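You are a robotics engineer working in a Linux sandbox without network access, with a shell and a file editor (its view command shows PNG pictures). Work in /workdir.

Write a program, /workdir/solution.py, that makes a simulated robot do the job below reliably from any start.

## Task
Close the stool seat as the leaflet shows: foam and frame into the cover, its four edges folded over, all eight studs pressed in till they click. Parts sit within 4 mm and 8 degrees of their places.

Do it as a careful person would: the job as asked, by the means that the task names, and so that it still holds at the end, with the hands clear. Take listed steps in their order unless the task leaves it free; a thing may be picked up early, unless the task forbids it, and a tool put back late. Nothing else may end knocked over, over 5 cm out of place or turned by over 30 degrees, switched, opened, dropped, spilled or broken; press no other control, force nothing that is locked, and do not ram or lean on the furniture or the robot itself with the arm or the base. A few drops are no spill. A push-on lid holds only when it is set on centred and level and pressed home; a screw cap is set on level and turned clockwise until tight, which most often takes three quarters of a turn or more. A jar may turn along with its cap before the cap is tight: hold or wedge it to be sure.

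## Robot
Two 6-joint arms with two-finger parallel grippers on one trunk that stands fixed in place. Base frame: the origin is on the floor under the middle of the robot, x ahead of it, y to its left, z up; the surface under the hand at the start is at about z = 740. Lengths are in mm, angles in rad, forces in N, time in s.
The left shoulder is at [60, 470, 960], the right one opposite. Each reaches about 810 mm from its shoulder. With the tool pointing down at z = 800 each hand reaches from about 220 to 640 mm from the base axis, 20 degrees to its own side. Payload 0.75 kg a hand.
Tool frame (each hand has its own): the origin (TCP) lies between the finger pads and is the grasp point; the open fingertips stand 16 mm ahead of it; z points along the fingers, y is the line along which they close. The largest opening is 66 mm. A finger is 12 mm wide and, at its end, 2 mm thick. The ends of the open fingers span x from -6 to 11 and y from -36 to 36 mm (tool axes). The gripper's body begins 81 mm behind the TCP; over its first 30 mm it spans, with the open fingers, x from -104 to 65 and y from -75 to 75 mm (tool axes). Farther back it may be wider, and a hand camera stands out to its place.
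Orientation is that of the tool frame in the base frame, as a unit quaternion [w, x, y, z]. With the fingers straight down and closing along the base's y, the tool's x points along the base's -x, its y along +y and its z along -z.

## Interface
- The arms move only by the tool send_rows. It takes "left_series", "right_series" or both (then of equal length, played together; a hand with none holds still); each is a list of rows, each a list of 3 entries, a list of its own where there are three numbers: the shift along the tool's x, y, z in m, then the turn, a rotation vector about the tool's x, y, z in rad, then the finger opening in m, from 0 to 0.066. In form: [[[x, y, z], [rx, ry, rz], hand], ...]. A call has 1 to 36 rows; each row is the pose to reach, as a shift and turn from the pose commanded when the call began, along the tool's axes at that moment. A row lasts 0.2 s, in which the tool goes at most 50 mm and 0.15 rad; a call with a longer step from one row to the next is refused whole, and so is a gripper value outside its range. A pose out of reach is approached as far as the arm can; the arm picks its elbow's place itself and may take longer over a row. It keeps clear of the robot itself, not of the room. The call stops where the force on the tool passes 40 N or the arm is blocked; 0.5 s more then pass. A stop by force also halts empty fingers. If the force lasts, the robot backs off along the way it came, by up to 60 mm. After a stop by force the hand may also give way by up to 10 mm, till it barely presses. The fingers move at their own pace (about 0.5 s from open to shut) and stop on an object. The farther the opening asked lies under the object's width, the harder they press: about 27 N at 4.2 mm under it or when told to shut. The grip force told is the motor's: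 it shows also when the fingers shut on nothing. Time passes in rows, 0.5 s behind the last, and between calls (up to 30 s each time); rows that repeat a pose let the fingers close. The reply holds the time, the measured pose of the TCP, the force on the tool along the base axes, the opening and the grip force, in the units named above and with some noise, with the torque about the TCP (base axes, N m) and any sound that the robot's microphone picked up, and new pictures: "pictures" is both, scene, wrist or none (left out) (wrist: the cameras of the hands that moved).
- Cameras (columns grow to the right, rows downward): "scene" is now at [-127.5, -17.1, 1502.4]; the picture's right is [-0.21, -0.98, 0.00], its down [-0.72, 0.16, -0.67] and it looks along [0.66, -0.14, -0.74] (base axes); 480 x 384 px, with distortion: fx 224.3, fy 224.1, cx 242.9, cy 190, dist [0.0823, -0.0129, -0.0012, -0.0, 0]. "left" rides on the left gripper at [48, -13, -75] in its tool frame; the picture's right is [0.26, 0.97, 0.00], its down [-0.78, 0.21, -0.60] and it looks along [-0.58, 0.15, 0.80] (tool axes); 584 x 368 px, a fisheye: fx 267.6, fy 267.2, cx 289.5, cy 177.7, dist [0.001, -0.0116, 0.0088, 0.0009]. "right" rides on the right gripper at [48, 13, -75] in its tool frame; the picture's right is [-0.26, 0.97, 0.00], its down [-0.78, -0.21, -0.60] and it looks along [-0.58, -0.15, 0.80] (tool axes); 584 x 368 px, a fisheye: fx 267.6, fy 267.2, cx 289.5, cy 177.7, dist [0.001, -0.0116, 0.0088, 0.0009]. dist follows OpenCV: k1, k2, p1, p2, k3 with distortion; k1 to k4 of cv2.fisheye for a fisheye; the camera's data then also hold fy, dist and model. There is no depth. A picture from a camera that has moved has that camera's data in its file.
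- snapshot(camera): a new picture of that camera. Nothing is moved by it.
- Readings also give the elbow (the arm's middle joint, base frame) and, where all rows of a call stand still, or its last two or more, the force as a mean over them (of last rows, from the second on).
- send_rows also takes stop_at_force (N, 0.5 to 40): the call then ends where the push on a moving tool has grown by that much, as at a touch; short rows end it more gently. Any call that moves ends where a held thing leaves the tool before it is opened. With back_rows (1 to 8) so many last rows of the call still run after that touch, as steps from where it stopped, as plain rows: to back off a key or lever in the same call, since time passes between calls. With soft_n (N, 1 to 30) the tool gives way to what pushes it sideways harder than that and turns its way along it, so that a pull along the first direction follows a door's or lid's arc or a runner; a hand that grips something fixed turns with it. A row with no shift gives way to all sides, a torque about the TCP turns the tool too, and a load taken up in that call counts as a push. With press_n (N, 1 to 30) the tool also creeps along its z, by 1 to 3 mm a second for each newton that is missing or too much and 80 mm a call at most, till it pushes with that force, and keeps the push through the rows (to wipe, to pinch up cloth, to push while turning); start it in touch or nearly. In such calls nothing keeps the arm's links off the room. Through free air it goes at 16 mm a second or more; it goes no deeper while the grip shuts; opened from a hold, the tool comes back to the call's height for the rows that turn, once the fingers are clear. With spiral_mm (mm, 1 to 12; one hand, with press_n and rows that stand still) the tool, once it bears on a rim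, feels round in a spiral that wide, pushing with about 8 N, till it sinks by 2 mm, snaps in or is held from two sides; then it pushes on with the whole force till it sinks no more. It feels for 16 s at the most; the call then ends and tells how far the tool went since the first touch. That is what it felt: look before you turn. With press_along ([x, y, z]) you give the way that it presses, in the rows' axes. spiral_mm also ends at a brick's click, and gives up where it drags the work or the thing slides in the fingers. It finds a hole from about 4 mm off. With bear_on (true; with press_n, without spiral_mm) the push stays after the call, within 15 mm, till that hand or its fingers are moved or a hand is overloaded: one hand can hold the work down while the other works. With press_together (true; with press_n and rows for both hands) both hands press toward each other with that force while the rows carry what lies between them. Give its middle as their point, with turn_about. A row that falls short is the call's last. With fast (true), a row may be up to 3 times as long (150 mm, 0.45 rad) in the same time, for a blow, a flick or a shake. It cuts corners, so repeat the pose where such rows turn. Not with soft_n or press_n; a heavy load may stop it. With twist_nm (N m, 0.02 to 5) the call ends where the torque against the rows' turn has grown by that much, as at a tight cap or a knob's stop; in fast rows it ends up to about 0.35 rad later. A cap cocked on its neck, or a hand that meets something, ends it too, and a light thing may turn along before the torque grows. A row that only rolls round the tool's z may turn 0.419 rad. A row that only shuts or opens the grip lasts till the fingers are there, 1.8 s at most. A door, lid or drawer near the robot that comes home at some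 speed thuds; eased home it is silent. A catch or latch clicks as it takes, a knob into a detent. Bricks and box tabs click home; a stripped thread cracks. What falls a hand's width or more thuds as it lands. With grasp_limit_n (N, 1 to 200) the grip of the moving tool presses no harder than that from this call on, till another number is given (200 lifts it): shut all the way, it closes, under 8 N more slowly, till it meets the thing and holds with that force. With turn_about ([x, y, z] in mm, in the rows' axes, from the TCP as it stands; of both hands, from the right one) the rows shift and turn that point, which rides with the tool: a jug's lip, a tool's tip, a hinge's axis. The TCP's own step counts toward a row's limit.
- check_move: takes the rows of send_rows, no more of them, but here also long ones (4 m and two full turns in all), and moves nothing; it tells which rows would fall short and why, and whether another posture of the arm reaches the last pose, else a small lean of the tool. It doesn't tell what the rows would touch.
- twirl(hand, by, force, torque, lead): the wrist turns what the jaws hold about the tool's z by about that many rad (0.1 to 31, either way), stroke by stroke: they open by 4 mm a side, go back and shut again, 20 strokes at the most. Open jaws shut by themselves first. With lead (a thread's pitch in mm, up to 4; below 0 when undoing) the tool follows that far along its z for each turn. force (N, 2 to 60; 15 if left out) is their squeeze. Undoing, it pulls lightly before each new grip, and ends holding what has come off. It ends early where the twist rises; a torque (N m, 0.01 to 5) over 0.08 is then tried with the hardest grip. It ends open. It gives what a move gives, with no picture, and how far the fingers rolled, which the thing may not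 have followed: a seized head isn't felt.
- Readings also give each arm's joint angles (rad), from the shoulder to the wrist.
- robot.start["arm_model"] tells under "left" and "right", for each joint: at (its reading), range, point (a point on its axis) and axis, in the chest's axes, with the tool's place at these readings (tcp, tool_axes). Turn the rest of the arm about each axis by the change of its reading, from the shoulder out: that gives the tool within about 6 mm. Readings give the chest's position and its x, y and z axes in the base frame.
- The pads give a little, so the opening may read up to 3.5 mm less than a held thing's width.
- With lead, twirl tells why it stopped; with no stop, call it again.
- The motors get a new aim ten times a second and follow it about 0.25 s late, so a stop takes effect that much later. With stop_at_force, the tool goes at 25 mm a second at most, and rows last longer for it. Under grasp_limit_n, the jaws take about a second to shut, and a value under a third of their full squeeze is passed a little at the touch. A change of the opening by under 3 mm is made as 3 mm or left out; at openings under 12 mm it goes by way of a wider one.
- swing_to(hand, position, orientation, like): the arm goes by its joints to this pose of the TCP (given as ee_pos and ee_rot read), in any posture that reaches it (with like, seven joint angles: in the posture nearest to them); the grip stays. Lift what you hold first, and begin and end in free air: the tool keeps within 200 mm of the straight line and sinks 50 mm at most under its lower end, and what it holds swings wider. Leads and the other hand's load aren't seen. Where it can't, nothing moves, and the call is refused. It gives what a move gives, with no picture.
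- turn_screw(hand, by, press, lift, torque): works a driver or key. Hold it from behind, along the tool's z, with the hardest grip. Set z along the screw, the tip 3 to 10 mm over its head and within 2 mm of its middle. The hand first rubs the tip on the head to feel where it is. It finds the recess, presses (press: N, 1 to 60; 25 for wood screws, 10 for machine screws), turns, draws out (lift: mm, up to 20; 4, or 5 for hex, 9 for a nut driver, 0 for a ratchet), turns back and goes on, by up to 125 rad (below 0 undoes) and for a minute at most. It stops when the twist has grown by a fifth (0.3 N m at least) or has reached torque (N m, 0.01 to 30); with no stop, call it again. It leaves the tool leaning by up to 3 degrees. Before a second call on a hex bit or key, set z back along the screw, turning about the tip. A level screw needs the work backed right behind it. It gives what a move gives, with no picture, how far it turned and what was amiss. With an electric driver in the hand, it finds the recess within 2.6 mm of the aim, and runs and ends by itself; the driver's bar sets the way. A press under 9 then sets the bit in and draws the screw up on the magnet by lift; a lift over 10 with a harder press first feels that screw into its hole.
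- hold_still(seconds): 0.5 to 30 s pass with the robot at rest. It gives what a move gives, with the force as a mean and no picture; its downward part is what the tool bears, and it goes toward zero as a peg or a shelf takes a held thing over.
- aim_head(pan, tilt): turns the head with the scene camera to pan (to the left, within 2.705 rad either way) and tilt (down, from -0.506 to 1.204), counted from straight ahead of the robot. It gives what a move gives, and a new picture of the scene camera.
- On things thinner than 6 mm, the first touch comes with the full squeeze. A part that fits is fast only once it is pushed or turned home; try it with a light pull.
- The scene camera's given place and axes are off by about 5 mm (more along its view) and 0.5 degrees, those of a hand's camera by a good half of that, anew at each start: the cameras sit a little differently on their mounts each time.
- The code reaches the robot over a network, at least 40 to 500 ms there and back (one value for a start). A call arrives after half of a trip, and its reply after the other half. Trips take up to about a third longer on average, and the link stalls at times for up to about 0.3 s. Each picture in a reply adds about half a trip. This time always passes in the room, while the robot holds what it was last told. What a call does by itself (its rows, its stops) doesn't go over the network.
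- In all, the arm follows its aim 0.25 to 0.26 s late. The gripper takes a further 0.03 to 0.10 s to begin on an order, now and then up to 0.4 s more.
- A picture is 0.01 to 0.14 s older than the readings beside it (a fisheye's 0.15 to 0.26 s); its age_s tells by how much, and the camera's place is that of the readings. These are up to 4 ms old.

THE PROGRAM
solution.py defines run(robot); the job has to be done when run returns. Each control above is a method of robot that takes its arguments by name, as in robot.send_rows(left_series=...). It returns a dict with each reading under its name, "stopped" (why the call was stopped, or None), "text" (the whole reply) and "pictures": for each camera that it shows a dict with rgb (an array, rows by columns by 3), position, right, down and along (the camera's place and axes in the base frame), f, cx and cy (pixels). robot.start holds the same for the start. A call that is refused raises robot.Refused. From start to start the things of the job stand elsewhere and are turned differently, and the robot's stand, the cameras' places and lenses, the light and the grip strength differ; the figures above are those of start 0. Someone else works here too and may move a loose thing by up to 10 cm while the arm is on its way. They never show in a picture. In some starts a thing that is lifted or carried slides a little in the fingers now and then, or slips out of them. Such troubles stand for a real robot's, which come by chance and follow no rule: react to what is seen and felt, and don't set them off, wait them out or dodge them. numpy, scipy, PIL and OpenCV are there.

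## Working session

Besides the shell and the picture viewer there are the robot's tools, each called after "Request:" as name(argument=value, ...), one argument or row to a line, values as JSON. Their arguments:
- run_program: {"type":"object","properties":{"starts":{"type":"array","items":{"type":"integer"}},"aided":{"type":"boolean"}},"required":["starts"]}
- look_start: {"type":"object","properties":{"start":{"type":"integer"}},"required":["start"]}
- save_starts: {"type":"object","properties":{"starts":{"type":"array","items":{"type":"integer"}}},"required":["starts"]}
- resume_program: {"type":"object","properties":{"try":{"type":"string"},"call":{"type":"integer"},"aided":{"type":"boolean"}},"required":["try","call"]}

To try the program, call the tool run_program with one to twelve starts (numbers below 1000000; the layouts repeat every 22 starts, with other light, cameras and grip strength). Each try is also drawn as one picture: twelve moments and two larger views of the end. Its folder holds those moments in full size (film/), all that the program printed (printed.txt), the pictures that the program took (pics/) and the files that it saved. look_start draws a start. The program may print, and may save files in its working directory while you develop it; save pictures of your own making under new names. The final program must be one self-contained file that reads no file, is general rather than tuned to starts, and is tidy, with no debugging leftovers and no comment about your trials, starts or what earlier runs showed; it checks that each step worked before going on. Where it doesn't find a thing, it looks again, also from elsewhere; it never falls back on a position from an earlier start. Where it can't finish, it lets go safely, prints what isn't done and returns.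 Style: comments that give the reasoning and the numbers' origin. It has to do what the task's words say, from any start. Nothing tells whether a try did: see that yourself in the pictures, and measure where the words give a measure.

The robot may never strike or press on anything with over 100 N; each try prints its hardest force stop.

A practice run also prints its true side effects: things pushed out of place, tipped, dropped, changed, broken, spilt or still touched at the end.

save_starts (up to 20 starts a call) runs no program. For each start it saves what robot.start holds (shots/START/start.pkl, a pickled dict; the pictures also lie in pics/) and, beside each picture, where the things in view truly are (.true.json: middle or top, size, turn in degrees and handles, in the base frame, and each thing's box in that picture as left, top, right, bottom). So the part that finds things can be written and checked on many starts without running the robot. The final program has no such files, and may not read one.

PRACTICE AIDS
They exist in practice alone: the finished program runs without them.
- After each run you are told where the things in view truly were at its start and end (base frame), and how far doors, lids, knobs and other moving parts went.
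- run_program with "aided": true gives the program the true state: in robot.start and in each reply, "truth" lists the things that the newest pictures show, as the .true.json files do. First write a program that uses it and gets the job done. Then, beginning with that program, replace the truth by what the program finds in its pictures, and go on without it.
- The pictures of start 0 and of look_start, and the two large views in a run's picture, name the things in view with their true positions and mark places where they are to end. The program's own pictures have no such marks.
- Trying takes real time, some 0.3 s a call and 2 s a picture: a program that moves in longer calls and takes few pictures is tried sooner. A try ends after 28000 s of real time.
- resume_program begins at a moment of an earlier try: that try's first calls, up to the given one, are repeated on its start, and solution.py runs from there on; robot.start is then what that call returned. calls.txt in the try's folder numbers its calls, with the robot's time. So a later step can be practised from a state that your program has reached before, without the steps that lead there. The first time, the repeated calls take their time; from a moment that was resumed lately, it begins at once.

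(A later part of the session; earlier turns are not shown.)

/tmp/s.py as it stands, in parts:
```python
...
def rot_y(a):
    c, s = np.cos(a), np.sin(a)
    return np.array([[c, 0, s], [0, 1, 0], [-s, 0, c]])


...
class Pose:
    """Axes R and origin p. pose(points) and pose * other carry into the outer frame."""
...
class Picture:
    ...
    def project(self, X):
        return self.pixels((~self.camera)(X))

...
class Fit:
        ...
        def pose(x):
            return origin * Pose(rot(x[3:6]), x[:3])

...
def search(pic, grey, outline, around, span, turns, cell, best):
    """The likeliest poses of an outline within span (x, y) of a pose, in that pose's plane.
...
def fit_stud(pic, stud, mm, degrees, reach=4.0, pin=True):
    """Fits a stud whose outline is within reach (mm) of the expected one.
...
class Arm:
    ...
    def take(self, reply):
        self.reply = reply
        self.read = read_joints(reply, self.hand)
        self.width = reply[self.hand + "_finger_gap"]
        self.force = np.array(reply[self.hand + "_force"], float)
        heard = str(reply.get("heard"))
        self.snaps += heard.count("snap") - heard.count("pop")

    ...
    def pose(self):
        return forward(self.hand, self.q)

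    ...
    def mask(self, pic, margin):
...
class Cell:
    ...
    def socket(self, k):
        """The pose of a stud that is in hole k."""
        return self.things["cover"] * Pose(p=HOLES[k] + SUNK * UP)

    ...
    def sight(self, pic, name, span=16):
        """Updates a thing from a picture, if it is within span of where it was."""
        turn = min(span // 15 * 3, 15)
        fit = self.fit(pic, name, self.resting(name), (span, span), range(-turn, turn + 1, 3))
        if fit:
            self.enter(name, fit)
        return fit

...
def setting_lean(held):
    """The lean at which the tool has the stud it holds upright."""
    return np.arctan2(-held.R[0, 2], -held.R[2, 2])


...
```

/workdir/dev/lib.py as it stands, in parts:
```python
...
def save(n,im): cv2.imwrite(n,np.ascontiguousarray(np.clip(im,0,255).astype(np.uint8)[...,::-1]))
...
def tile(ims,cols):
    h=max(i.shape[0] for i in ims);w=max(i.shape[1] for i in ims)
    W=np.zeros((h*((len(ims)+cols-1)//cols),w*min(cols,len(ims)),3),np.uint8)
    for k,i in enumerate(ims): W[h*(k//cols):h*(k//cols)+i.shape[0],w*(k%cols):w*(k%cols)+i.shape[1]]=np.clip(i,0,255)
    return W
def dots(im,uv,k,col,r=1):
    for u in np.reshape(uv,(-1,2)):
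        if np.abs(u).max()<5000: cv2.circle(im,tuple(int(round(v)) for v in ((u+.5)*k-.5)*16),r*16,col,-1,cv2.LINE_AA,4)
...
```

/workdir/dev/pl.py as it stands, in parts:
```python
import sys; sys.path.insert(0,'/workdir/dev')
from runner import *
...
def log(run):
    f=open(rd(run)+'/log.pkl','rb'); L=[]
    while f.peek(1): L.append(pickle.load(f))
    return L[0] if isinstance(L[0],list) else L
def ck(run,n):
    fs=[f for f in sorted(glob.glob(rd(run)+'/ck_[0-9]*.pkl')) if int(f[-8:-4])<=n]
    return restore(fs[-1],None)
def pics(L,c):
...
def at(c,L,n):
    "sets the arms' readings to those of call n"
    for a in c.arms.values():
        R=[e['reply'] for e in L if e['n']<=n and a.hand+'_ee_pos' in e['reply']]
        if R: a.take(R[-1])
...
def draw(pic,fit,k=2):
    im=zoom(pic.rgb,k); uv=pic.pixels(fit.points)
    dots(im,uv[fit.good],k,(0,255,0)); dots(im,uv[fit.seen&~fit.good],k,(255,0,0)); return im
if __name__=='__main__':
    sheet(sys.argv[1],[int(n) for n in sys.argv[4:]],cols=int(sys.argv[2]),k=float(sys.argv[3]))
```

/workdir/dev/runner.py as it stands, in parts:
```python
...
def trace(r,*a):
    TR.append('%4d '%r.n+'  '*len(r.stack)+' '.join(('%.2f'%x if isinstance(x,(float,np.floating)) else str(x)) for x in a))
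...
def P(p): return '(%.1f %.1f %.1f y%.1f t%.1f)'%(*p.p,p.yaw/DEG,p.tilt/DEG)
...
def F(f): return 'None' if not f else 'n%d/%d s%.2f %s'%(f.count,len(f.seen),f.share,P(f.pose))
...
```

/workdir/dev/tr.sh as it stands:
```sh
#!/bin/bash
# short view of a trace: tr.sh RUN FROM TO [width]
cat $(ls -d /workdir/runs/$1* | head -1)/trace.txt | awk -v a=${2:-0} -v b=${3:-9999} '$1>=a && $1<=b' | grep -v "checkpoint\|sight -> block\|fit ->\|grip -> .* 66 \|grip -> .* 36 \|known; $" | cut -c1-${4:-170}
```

View /workdir/view/a.png

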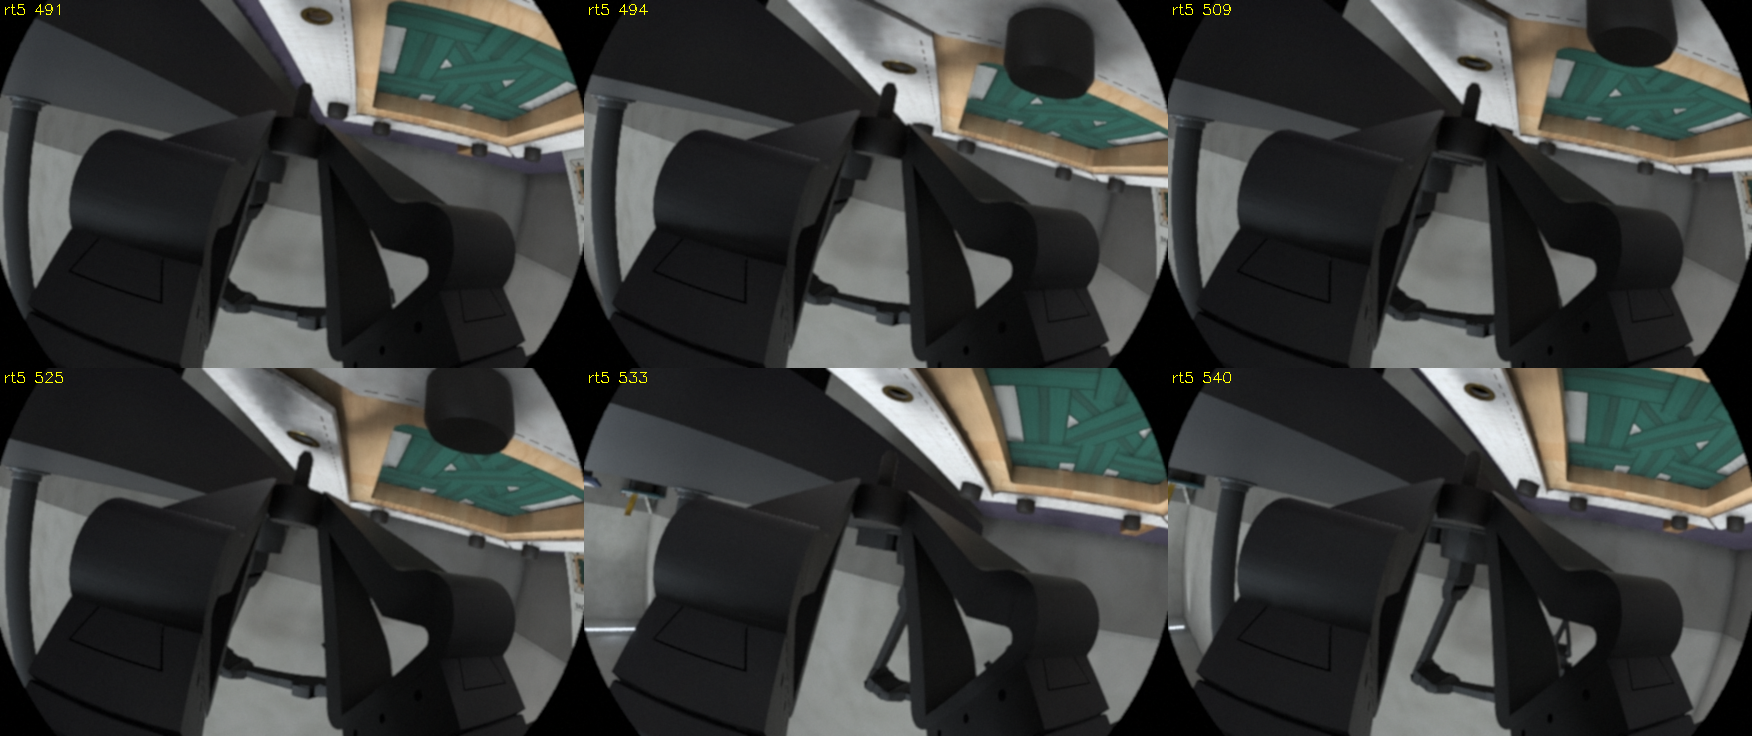

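```bash
cd /workdir; cat > dev/t8.py <<'EOF'
import re,sys,glob,numpy as np
rows=[]
for pat in sys.argv[1:]:
  for f in sorted(glob.glob('/workdir/runs/%s*/trace.txt'%pat)):
    cur=None
    for l in open(f):
        if re.match(r'\s*\d+ +set_stud$',l): cur=dict(run=f.split('/')[-2],n=int(l[:4]),H=[],low=[],k=None); rows.append(cur)
        if cur is None: continue
        m=re.search(r'see_held -> held\[(.*?)\] lean (\S+)',l)
        if m: cur['H'].append([*map(float,m[1].split()),float(m[2])])
        m=re.search(r'plan_setting -> \[(\d), (\S+)\]',l)
        if m: cur['k']=(int(m[1]),round(float(m[2])*57.3))
        m=re.search(r'lower -> (\w)',l)
        if m: cur['low'].append(m[1])
        if 'TROUBLE' in l: cur['low'].append('!'+l.split()[3][:9])
rows=[r for r in rows if r['k'] and r['H']]
print(len(rows))
for lo,hi in (0,25),(25,35),(35,48),(48,70):
    R=[r for r in rows if lo<=r['H'][0][3]<hi and len(r['H'])>2]
    d=np.array([np.array(r['H'][2])-r['H'][0] for r in R])
    if len(R): print(lo,hi,len(R),'first-time in',sum(r['low']==['T'] for r in R),'mean',d.mean(0).round(2),'sd',d.std(0).round(2))
for r in rows:
    if r['low']!=['T'] and r['low']: print(r['run'],r['n'],r['k'],' '.join(r['low']),' '.join('%.1f,%.1f/%.0f'%(h[0],h[2],h[3]) for h in r['H']))
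EOF
python3 dev/t8.py 057 058 | grep -v "058_start5 5[3-9]\|058_start5 60"
```

```text
165
0 25 20 first-time in 18 mean [ 0.21 -0.01 -0.06  0.5 ] sd [0.4  0.08 0.88 0.94]
25 35 92 first-time in 88 mean [ 0.31 -0.02 -0.27  0.19] sd [0.36 0.14 0.82 0.63]
35 48 25 first-time in 22 mean [0.02 0.01 0.26 0.29] sd [0.56 0.23 1.08 0.63]
48 70 14 first-time in 8 mean [0.03 0.01 0.9  1.76] sd [0.65 0.37 1.82 3.57]
057_start11 344 (7, 84) F T !see_seate 4.5,12.4/25 5.3,10.7/25 5.3,10.8/25 5.6,10.5/24
057_start19 264 (6, 6) F F T 3.9,13.0/30 3.9,13.4/30 3.8,13.7/30 3.8,13.6/30 3.9,13.6/30
057_start19 554 (1, 116) T !clamp 4.0,11.1/47 3.5,12.3/46 2.5,15.1/48
057_start4 261 (3, 44) F F T 4.0,11.1/25 3.9,11.3/25 4.0,11.5/25 4.1,11.3/25 4.0,11.5/24
057_start4 323 (5, 5) F T 3.0,11.2/25 3.5,10.8/25 3.4,11.1/24 3.5,10.8/25
057_start7 484 (0, 130) !see_held 1.7,13.5/57
057_start9 218 (6, -44) F F T 3.7,14.1/17 3.8,13.9/17 3.9,13.6/17 3.9,13.6/17 3.9,13.6/17
058_start0 554 (0, -112) T !see_seate 3.5,12.0/56 2.9,13.7/57 2.8,14.1/57
058_start1 504 (1, -122) F F !see_eyele 4.8,12.6/51 6.1,13.2/60 6.1,13.2/60 6.1,13.2/60 3.4,17.4/57
058_start1 557 (1, -122) !see_held 4.4,13.0/54
058_start1 564 (1, -132) !see_held 4.8,12.1/54
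058_start1 571 (1, -132) F T !see_seate 7.0,13.9/54 7.5,16.0/64 7.5,16.0/64 7.5,16.0/64
058_start11 450 (5, 104) T !see_seate 3.0,13.0/56 4.8,13.2/68 2.8,14.4/58
058_start12 535 (1, 111) F T 4.3,13.4/46 6.2,8.2/44 4.8,12.2/46 4.3,13.5/47
058_start3 409 (0, -12) F F T 3.6,11.4/36 3.3,12.2/35 3.3,12.7/36 3.6,11.9/36 3.6,11.8/36
058_start5 477 (0, -113) F F !see_eyele 2.0,12.0/56 1.0,14.2/60 1.2,14.9/56 0.8,15.2/58 0.6,15.8/58
058_start6 441 (5, 103) F T 2.7,13.3/55 2.6,16.1/58 2.1,17.5/58 2.4,15.8/60
058_start6 524 (1, 11) T !see_seate 2.6,11.8/30 3.1,11.2/31 2.9,12.2/30
```

```bash
cd /workdir; cat > dev/mk2.py <<'EOF'
# test set of held-stud pictures: per setting, the pictures in order with the map of that time
import sys,re; sys.path.insert(0,'/workdir/dev')
from pl import *
out=open('/workdir/dev/held.pkl','wb'); N=0
for pat in sys.argv[1:]:
  for run in sorted(glob.glob('/workdir/runs/%s*'%pat)):
    name=run.split('/')[-1]; sets=[]; cur=None
    for l in open(run+'/trace.txt'):
        if re.match(r'\s*\d+ +set_stud$',l): cur=dict(run=name,n=int(l[:4]),H=[],k=None,low=[]); sets.append(cur)
        if cur is None: continue
        m=re.search(r'see_held -> held\[(.*?)\] lean (\S+)',l)
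        if m: cur['H'].append((int(l[:4]),[*map(float,m[1].split()),float(m[2])]))
        if 'TROUBLE in see_held' in l: cur['H'].append((int(l[:4]),None))
        m=re.search(r'plan_setting -> \[(\d), (\S+)\]',l)
        if m: cur['k']=int(m[1])
        m=re.search(r'lower -> (\w)',l)
        if m: cur['low'].append(m[1])
    sets=[s for s in sets if s['k'] is not None and len(s['H'])>1 and s['H'][0][1]]
    if not sets: continue
    want={n for s in sets for n,_ in s['H']}; E={}
    f=open(run+'/log.pkl','rb')
    while f.peek(1):
        e=pickle.load(f)
        if e['n'] in want: E[e['n']]=e
    for s in sets:
        s['cell']=ck(name,s['n']); s['E']=[E[n] for n,_ in s['H']]; pickle.dump(s,out); N+=1
print(N)
EOF
python3 dev/mk2.py 057 058; ls -la dev/held.pkl; cat > dev/t9.py <<'EOF'
import sys; sys.path.insert(0,'/workdir/dev')
from pl import *
def load():
    f=open('/workdir/dev/held.pkl','rb')
    while f.peek(1): yield pickle.load(f)
def picof(s,i):
    c=s['cell']; e=s['E'][i]; p=pics([e],c)[e['n']]; a=c.arms[p.name]; a.take(e['reply']); a.mask(p,2); return c,a,p
def H(h): return Pose(rot_y(np.pi+h[3]*DEG),h[:3])
if __name__=='__main__':
    ims=[]
    for s in load():
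        if s['H'][0][1][3]<48 or (s['run']=='058_start5' and s['n']>540): continue
        row=[]
        for i in range(min(3,len(s['E']))):
            c,a,p=picof(s,i); g=H(s['H'][0][1])
            f=fit_stud(p,a.pose*g,[2,1.5,2],[2,8,0.01],3); h=~a.pose*f.pose
            p.rgb=np.clip(p.rgb*1.8,0,255); im=draw(p,f,2); u=(p.project((a.pose*g).p)*2).astype(int); im=im[max(u[1]-130,0):u[1]+70,u[0]-100:u[0]+100].copy()
            cv2.putText(im,'%s %d'%(s['run'][2:].replace('start',''),p.n),(2,12),0,.45,(255,255,0)); cv2.putText(im,'%d/%d %.1f,%.1f/%.0f'%(f.count,f.seen.sum(),h.p[0],h.p[2],setting_lean(h)/DEG),(2,195),0,.45,(255,255,0)); row.append(im)
        ims+=row+[np.zeros_like(row[0])]*(3-len(row))
    save('/workdir/view/a.png',tile(ims,9))
EOF
python3 dev/t9.py
```

```text
165
-rw-r--r-- 1 agent agent 418745545 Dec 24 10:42 dev/held.pkl
```

View /workdir/view/a.png

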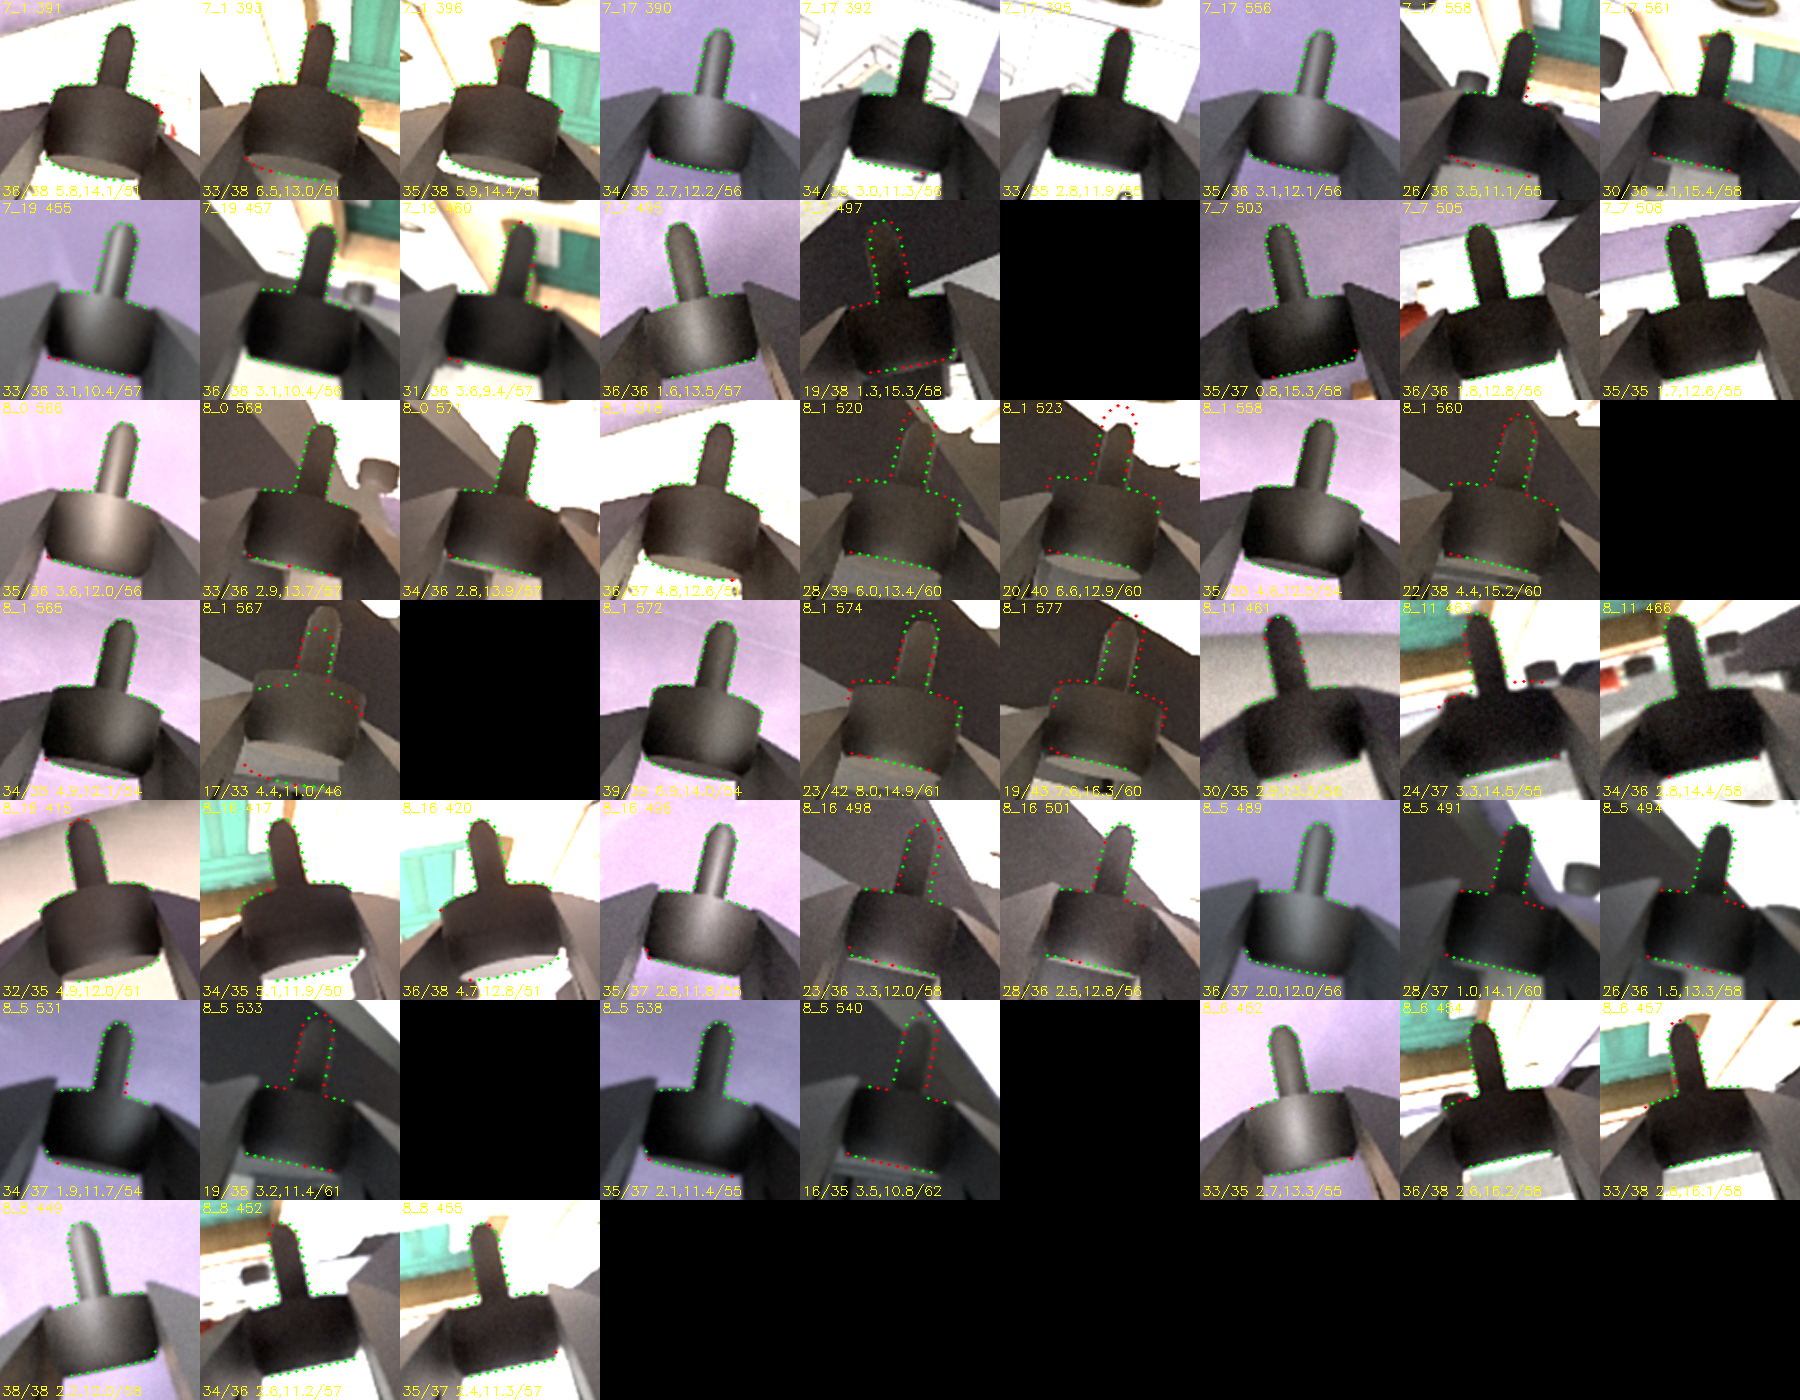

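```bash
cd /workdir; grep -H "TROUBLE" runs/058_start{0,1,6,8,11,12,16}/trace.txt | sed 's/runs.//; s/.trace.txt//' | cut -c1-120; dev/tr.sh 058_start0 585 700 170 | head -50
```

```text
058_start0: 262   TROUBLE in take_stud a stud is harder to get at than it seemed
058_start0: 517     TROUBLE in see_stud a stud is not where it was
058_start0: 708   TROUBLE in see_seated a stud is not in its hole
058_start0: 719     TROUBLE in see_stud a stud is not where it was
058_start0: 752   TROUBLE in see_seated a stud is not in its hole
058_start0: 763       TROUBLE in see_stud a stud is not where it was
058_start0: 781   TROUBLE in see_seated a stud is not in its hole
058_start0: 792       TROUBLE in see_stud a stud is not where it was
058_start1: 219     TROUBLE in see_stud a stud is not where it was
058_start1: 382   TROUBLE in take_stud a stud is harder to get at than it seemed
058_start1: 390       TROUBLE in see_stud a stud is not where it was
058_start1: 453     TROUBLE in see_stud a stud is not where it was
058_start1: 499   TROUBLE in take_stud a stud is harder to get at than it seemed
058_start1: 552   TROUBLE in see_eyelet an eyelet does not show
058_start1: 560   TROUBLE in see_held the stud does not show in the fingers
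058_start1: 567   TROUBLE in see_held the stud does not show in the fingers
058_start1: 605   TROUBLE in see_seated a stud is not in its hole
058_start1: 626   TROUBLE in take_stud no loose stud is to be seen
058_start6: 247   TROUBLE in take_stud a stud is harder to get at than it seemed
058_start6: 724   TROUBLE in see_seated a stud is not in its hole
058_start6: 733   TROUBLE in take_stud no loose stud is to be seen
058_start8: 174 TROUBLE in fold the edge has not stayed down
058_start8: 373       TROUBLE in see_stud a stud is not where it was
058_start11:  72   TROUBLE in take_part the foam is not where it was
058_start11: 242       TROUBLE in see_stud a stud is not where it was
058_start11: 481   TROUBLE in see_seated a stud is not in its hole
058_start11: 536   TROUBLE in take_stud no loose stud is to be seen
058_start11: 640   TROUBLE in clamp the cover is not where it was
058_start12: 135   TROUBLE in see_load the cover is not where it was
058_start12: 507   TROUBLE in take_stud a stud is harder to get at than it seemed
058_start12: 530   TROUBLE in see_held the stud does not show in the fingers
058_start16: 174 TROUBLE in fold the edge has not stayed down
058_start16: 438       TROUBLE in see_stud a stud is not where it was
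 586   see_seated -> [269.81  73.95 822.38]T(271 75 807 t0)
 586 draw_cover [367.   0. 740.]
 589   sight -> cover n151/280 s0.85 (371.2 4.1 741.1 y88.8 t0.2)T(373 3 764 y-91 t0)
 597   locate -> cover(367.5 5.5 740.4 y89.7 t0.0)T(367 3 764 y-91 t0)
 597 press_stud 0
 597   clamp right (44.4 99.0 67.4 y0.0 t150.0)
 600     sight -> cover n105/280 s0.80 (365.8 7.4 740.0 y89.8 t0.2)T(367 3 764 y-91 t0)
 603     grip -> right 0 53.0 at [266.71  62.6  794.28] F[-1.8 -5.5  4.7]
 612   grip -> left 0 0.0 at [324.97 441.25 994.3 ] F[6.3 0.3 1.7]
 614   see_seated -> [263.35  73.28 828.87]T(266 76 814 t1)
 618   push -> left at [265.4   71.58 832.2 ] F[-4.   3.2 13.9]
 619     !! heard snap stopped None press_stud/push
 619   push -> left at [264.    71.4  830.88] F[ 0.6 -2.  16.5]
 623 draw_cover [367.   0. 740.]
 623 press_stud 1
 624   clamp left (-44.4 99.0 67.4 y-180.0 t150.0)
 627     sight -> cover n106/280 s0.85 (359.9 4.2 740.2 y89.2 t1.3)T(364 5 764 y-91 t0)
 630     grip -> left 0 53.0 at [262.53 -50.11 797.53] F[ 0.7 -1.1  7.4]
 639   grip -> right 0 0.0 at [ 325.16 -442.95  995.97] F[ 0.8 -0.8 -2.4]
 641   see_seated -> [261.28 -60.89 828.21]T(262 -64 813 t1)
 646   push -> right at [262.13 -58.89 831.05] F[ 0.2 -2.4 15.3]
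 647     !! heard snap stopped None press_stud/push
 647   push -> right at [261.93 -59.17 829.4 ] F[ 2.1  2.4 15. ]
 651 draw_cover [367.   0. 740.]
 653   sight -> cover n114/280 s0.97 (363.3 5.6 741.1 y89.9 t0.6)T(364 4 764 y-90 t0)
 662   locate -> cover(372.4 4.6 740.3 y89.6 t0.0)T(370 2 764 y-91 t0)
 662 press_stud 2
 662   clamp right (43.2 -99.0 66.2 y0.0 t144.0)
 665     sight -> cover n111/280 s0.82 (372.1 5.6 742.1 y89.9 t0.4)T(370 2 764 y-91 t0)
 670       !! heard thud stopped None press_stud/clamp/grip
 670     grip -> right 0 52.8 at [470.56  62.35 795.47] F[-5.6 -5.3  4.9]
 679   grip -> left 0 0.0 at [325.83 440.91 996.83] F[ 6.6 -1.5  2.4]
 681   see_seated -> [473.51  75.02 827.63]T(476 74 816 t2)
 685   push -> left at [476.18  72.58 832.  ] F[ 4.3 -4.4 12. ]
 686   push -> left at [475.94  73.12 830.31] F[ 4.1 -3.4 14.5]
 687     !! heard snap stopped None press_stud/push
 687   push -> left at [474.67  72.82 829.16] F[ 5.6 -6.2 17. ]
 691 draw_cover [367.   0. 740.]
 691 press_stud 3
 692   clamp left (-44.4 -99.0 67.4 y-180.0 t150.0)
 695     sight -> cover n105/280 s0.67 (372.2 7.7 739.8 y89.4 t1.6)T(376 5 764 y-90 t0)
 699     grip -> left 0 54.2 at [471.28 -48.84 788.89] F[-11.6  12.4   3.2]
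```

```bash
cd /workdir; dev/tr.sh 058_start0 700 830 170 | grep -v "locate\|recover\|grip ->" | head -50; cat > /tmp/v.py <<'EOF'
import sys; sys.path.insert(0,'/workdir/dev')
from pl import *
ims=[]
for run,ns in (('058_start0',[708,752,781]),('058_start6',[724]),('058_start1',[605]),('058_start11',[481])):
    L=[e for e in log(run) if e['n'] in ns]
    for n in ns:
        c=ck(run,n); e=[e for e in L if e['n']==n]; p=pics(e,c)[n]
        ks=np.linalg.norm(c.things['cover'](HOLES)[:,:2]-np.array(p.reply[p.name+'_ee_pos'][:2]),axis=1); k=ks.argmin()
        so=c.socket(k)+(RAISED if 'press' in p.tag and k<4 else 0)*UP
        f=fit_stud(p,so,[3,3,1.5],[2,2,.01],6,pin=False); print(run,n,k,f.score,f.count,f.seen.sum(),f.surprise,(~so)(f.pose.p))
        im=draw(p,f,1); dots(im,p.project(so(STUD_HEAD[::4])),1,(0,128,255)); ims.append(im)
save('/workdir/view/a.png',tile(ims,3))
EOF
python3 /tmp/v.py
```

```text
 708     note_studs -> 1 known; (478 -61 822 t1 p0)
 708   TROUBLE in see_seated a stud is not in its hole
 716 set_stud
 716   take_stud
 719     TROUBLE in see_stud a stud is not where it was
 723 set_stud
 723 draw_cover [367.   0. 740.]
 725   sight -> cover n115/280 s0.65 (377.1 4.8 740.6 y90.0 t0.4)T(378 3 764 y-90 t0)
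 737 press_stud 3
 737   clamp left (-44.4 -99.0 67.4 y-180.0 t150.0)
 739     sight -> cover n119/280 s0.80 (362.4 5.9 739.6 y90.6 t1.4)T(367 4 764 y-89 t0)
 752     note_studs -> 1 known; (468 -60 822 t1 p0)
 752   TROUBLE in see_seated a stud is not in its hole
 760 set_stud
 760   take_stud
 760     study stud(468.5 -59.9 822.3 y-100.0 t1.3) sure=True pin=0
 763       TROUBLE in see_stud a stud is not where it was
 767 set_stud
 767 draw_cover [367.   0. 740.]
 767 press_stud 3
 767   clamp left (-44.4 -99.0 67.4 y-180.0 t150.0)
 769     sight -> cover n108/280 s0.73 (365.7 4.6 740.2 y90.4 t1.6)T(368 2 764 y-89 t0)
 781     note_studs -> 1 known; (471 -62 823 t2 p4)
 781   TROUBLE in see_seated a stud is not in its hole
 789 set_stud
 789   take_stud
 789     study stud(471.1 -61.8 823.2 y-98.1 t2.1) sure=True pin=4
 792       TROUBLE in see_stud a stud is not where it was
 796 set_stud
 796 draw_cover [367.   0. 740.]
 796 press_stud 3
 796   clamp left (-44.4 -99.0 67.4 y-180.0 t150.0)
 798     sight -> cover n119/280 s0.80 (368.6 2.4 740.3 y90.2 t1.6)T(371 -1 764 y-90 t0)
 814   see_seated -> [473.34 -64.19 826.22]T(474 -71 812 t1)
 825   push -> right at [475.24 -61.16 831.24] F[-5.  -3.2 13.2]
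 826     !! heard snap stopped None press_stud/push
 826   push -> right at [474.6  -60.87 829.92] F[ 2.8  2.  16.7]
 830 draw_cover [367.   0. 740.]
 830 press_stud 4
058_start0 708 3 31.626548641705227 36 36 4.3734513582947745 [ 4.11 -4.09  0.97]
058_start0 752 3 31.694283044943447 36 36 4.305716955056552 [4.08 1.35 1.97]
058_start0 781 3 29.596819741434174 36 36 6.403180258565827 [4.24 1.98 2.68]
058_start6 724 7 22.169468572911452 29 29 6.830531427088549 [ 4.03 -6.07  0.72]
058_start1 605 1 4.817782890368996 16 35 1.6822171096310043 [-2.16  1.95  0.22]
058_start11 481 5 13.891647933843586 25 36 5.608352066156414 [-0.97  3.24 -0.08]
```

```bash
cd /workdir; cat > /tmp/v.py <<'EOF'
import sys; sys.path.insert(0,'/workdir/dev')
from pl import *
ims=[]
for run,ns in (('058_start0',[600,695]),('058_start11',[639])):
    L=[e for e in log(run) if e['n']<=max(ns)]
    for n in ns:
        c=ck(run,n); at(c,L,n); e=[e for e in L if e['n']==n]; p=pics(e,c)[n]
        print(P(c.things['cover']),[t['centre'] for t in p.truth if 'cover' in t['name'] and 'seat' in t['name']],[(t['centre'],t['tilt']) for t in p.truth if 'frame' in t['name']],[(t['name'][:5],t['now']) for t in p.truth if 'edge' in t['name']])
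        f=c.sight(p,'cover'); print(F(f))
        if f: ims.append(draw(p,f,1.5))
save('/workdir/view/a.png',tile(ims,2))
EOF
python3 /tmp/v.py
```

```text
(367.5 5.5 740.4 y89.7 t0.0) [[367.0, 3.0, 764.0]] [([366.0, 4.0, 794.0], 0)] [('front', -0.0), ('left ', -0.0), ('right', -0.0), ('back ', 2.6)]
n105/280 s0.80 (365.8 7.4 740.0 y89.8 t0.2)
(372.1 5.6 742.1 y89.9 t0.4) [[376.0, 5.0, 764.0]] [([375.0, 5.0, 794.0], 0)] [('back ', -0.0), ('right', 0.2), ('left ', -0.0), ('front', -0.0)]
n105/280 s0.67 (372.2 7.7 739.8 y89.4 t1.6)Traceback (most recent call last):
  File "/tmp/v.py", line 7, in <module>
    c=ck(run,n); at(c,L,n); e=[e for e in L if e['n']==n]; p=pics(e,c)[n]
                                                             ~~~~~~~~~^^^
KeyError: 639
```

```bash
cd /workdir; sed -i "s/\[639\]/[p for p in [int(l[:4]) for l in open('runs\/058_start11\/trace.txt') if 'sight -> cover' in l] if 630<p<=640]/" /tmp/v.py; python3 /tmp/v.py
```

```text
(367.5 5.5 740.4 y89.7 t0.0) [[367.0, 3.0, 764.0]] [([366.0, 4.0, 794.0], 0)] [('front', -0.0), ('left ', -0.0), ('right', -0.0), ('back ', 2.6)]
n105/280 s0.80 (365.8 7.4 740.0 y89.8 t0.2)
(372.1 5.6 742.1 y89.9 t0.4) [[376.0, 5.0, 764.0]] [([375.0, 5.0, 794.0], 0)] [('back ', -0.0), ('right', 0.2), ('left ', -0.0), ('front', -0.0)]
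n105/280 s0.67 (372.2 7.7 739.8 y89.4 t1.6)
(371.1 -2.8 740.5 y89.4 t0.6) [[367.0, -4.0, 764.0]] [([368.0, -5.0, 794.0], 0)] [('back ', -0.0), ('right', -0.0), ('left ', -0.0), ('front', -0.0)]
n95/280 s0.65 (353.4 -5.8 731.6 y89.4 t0.7)
```

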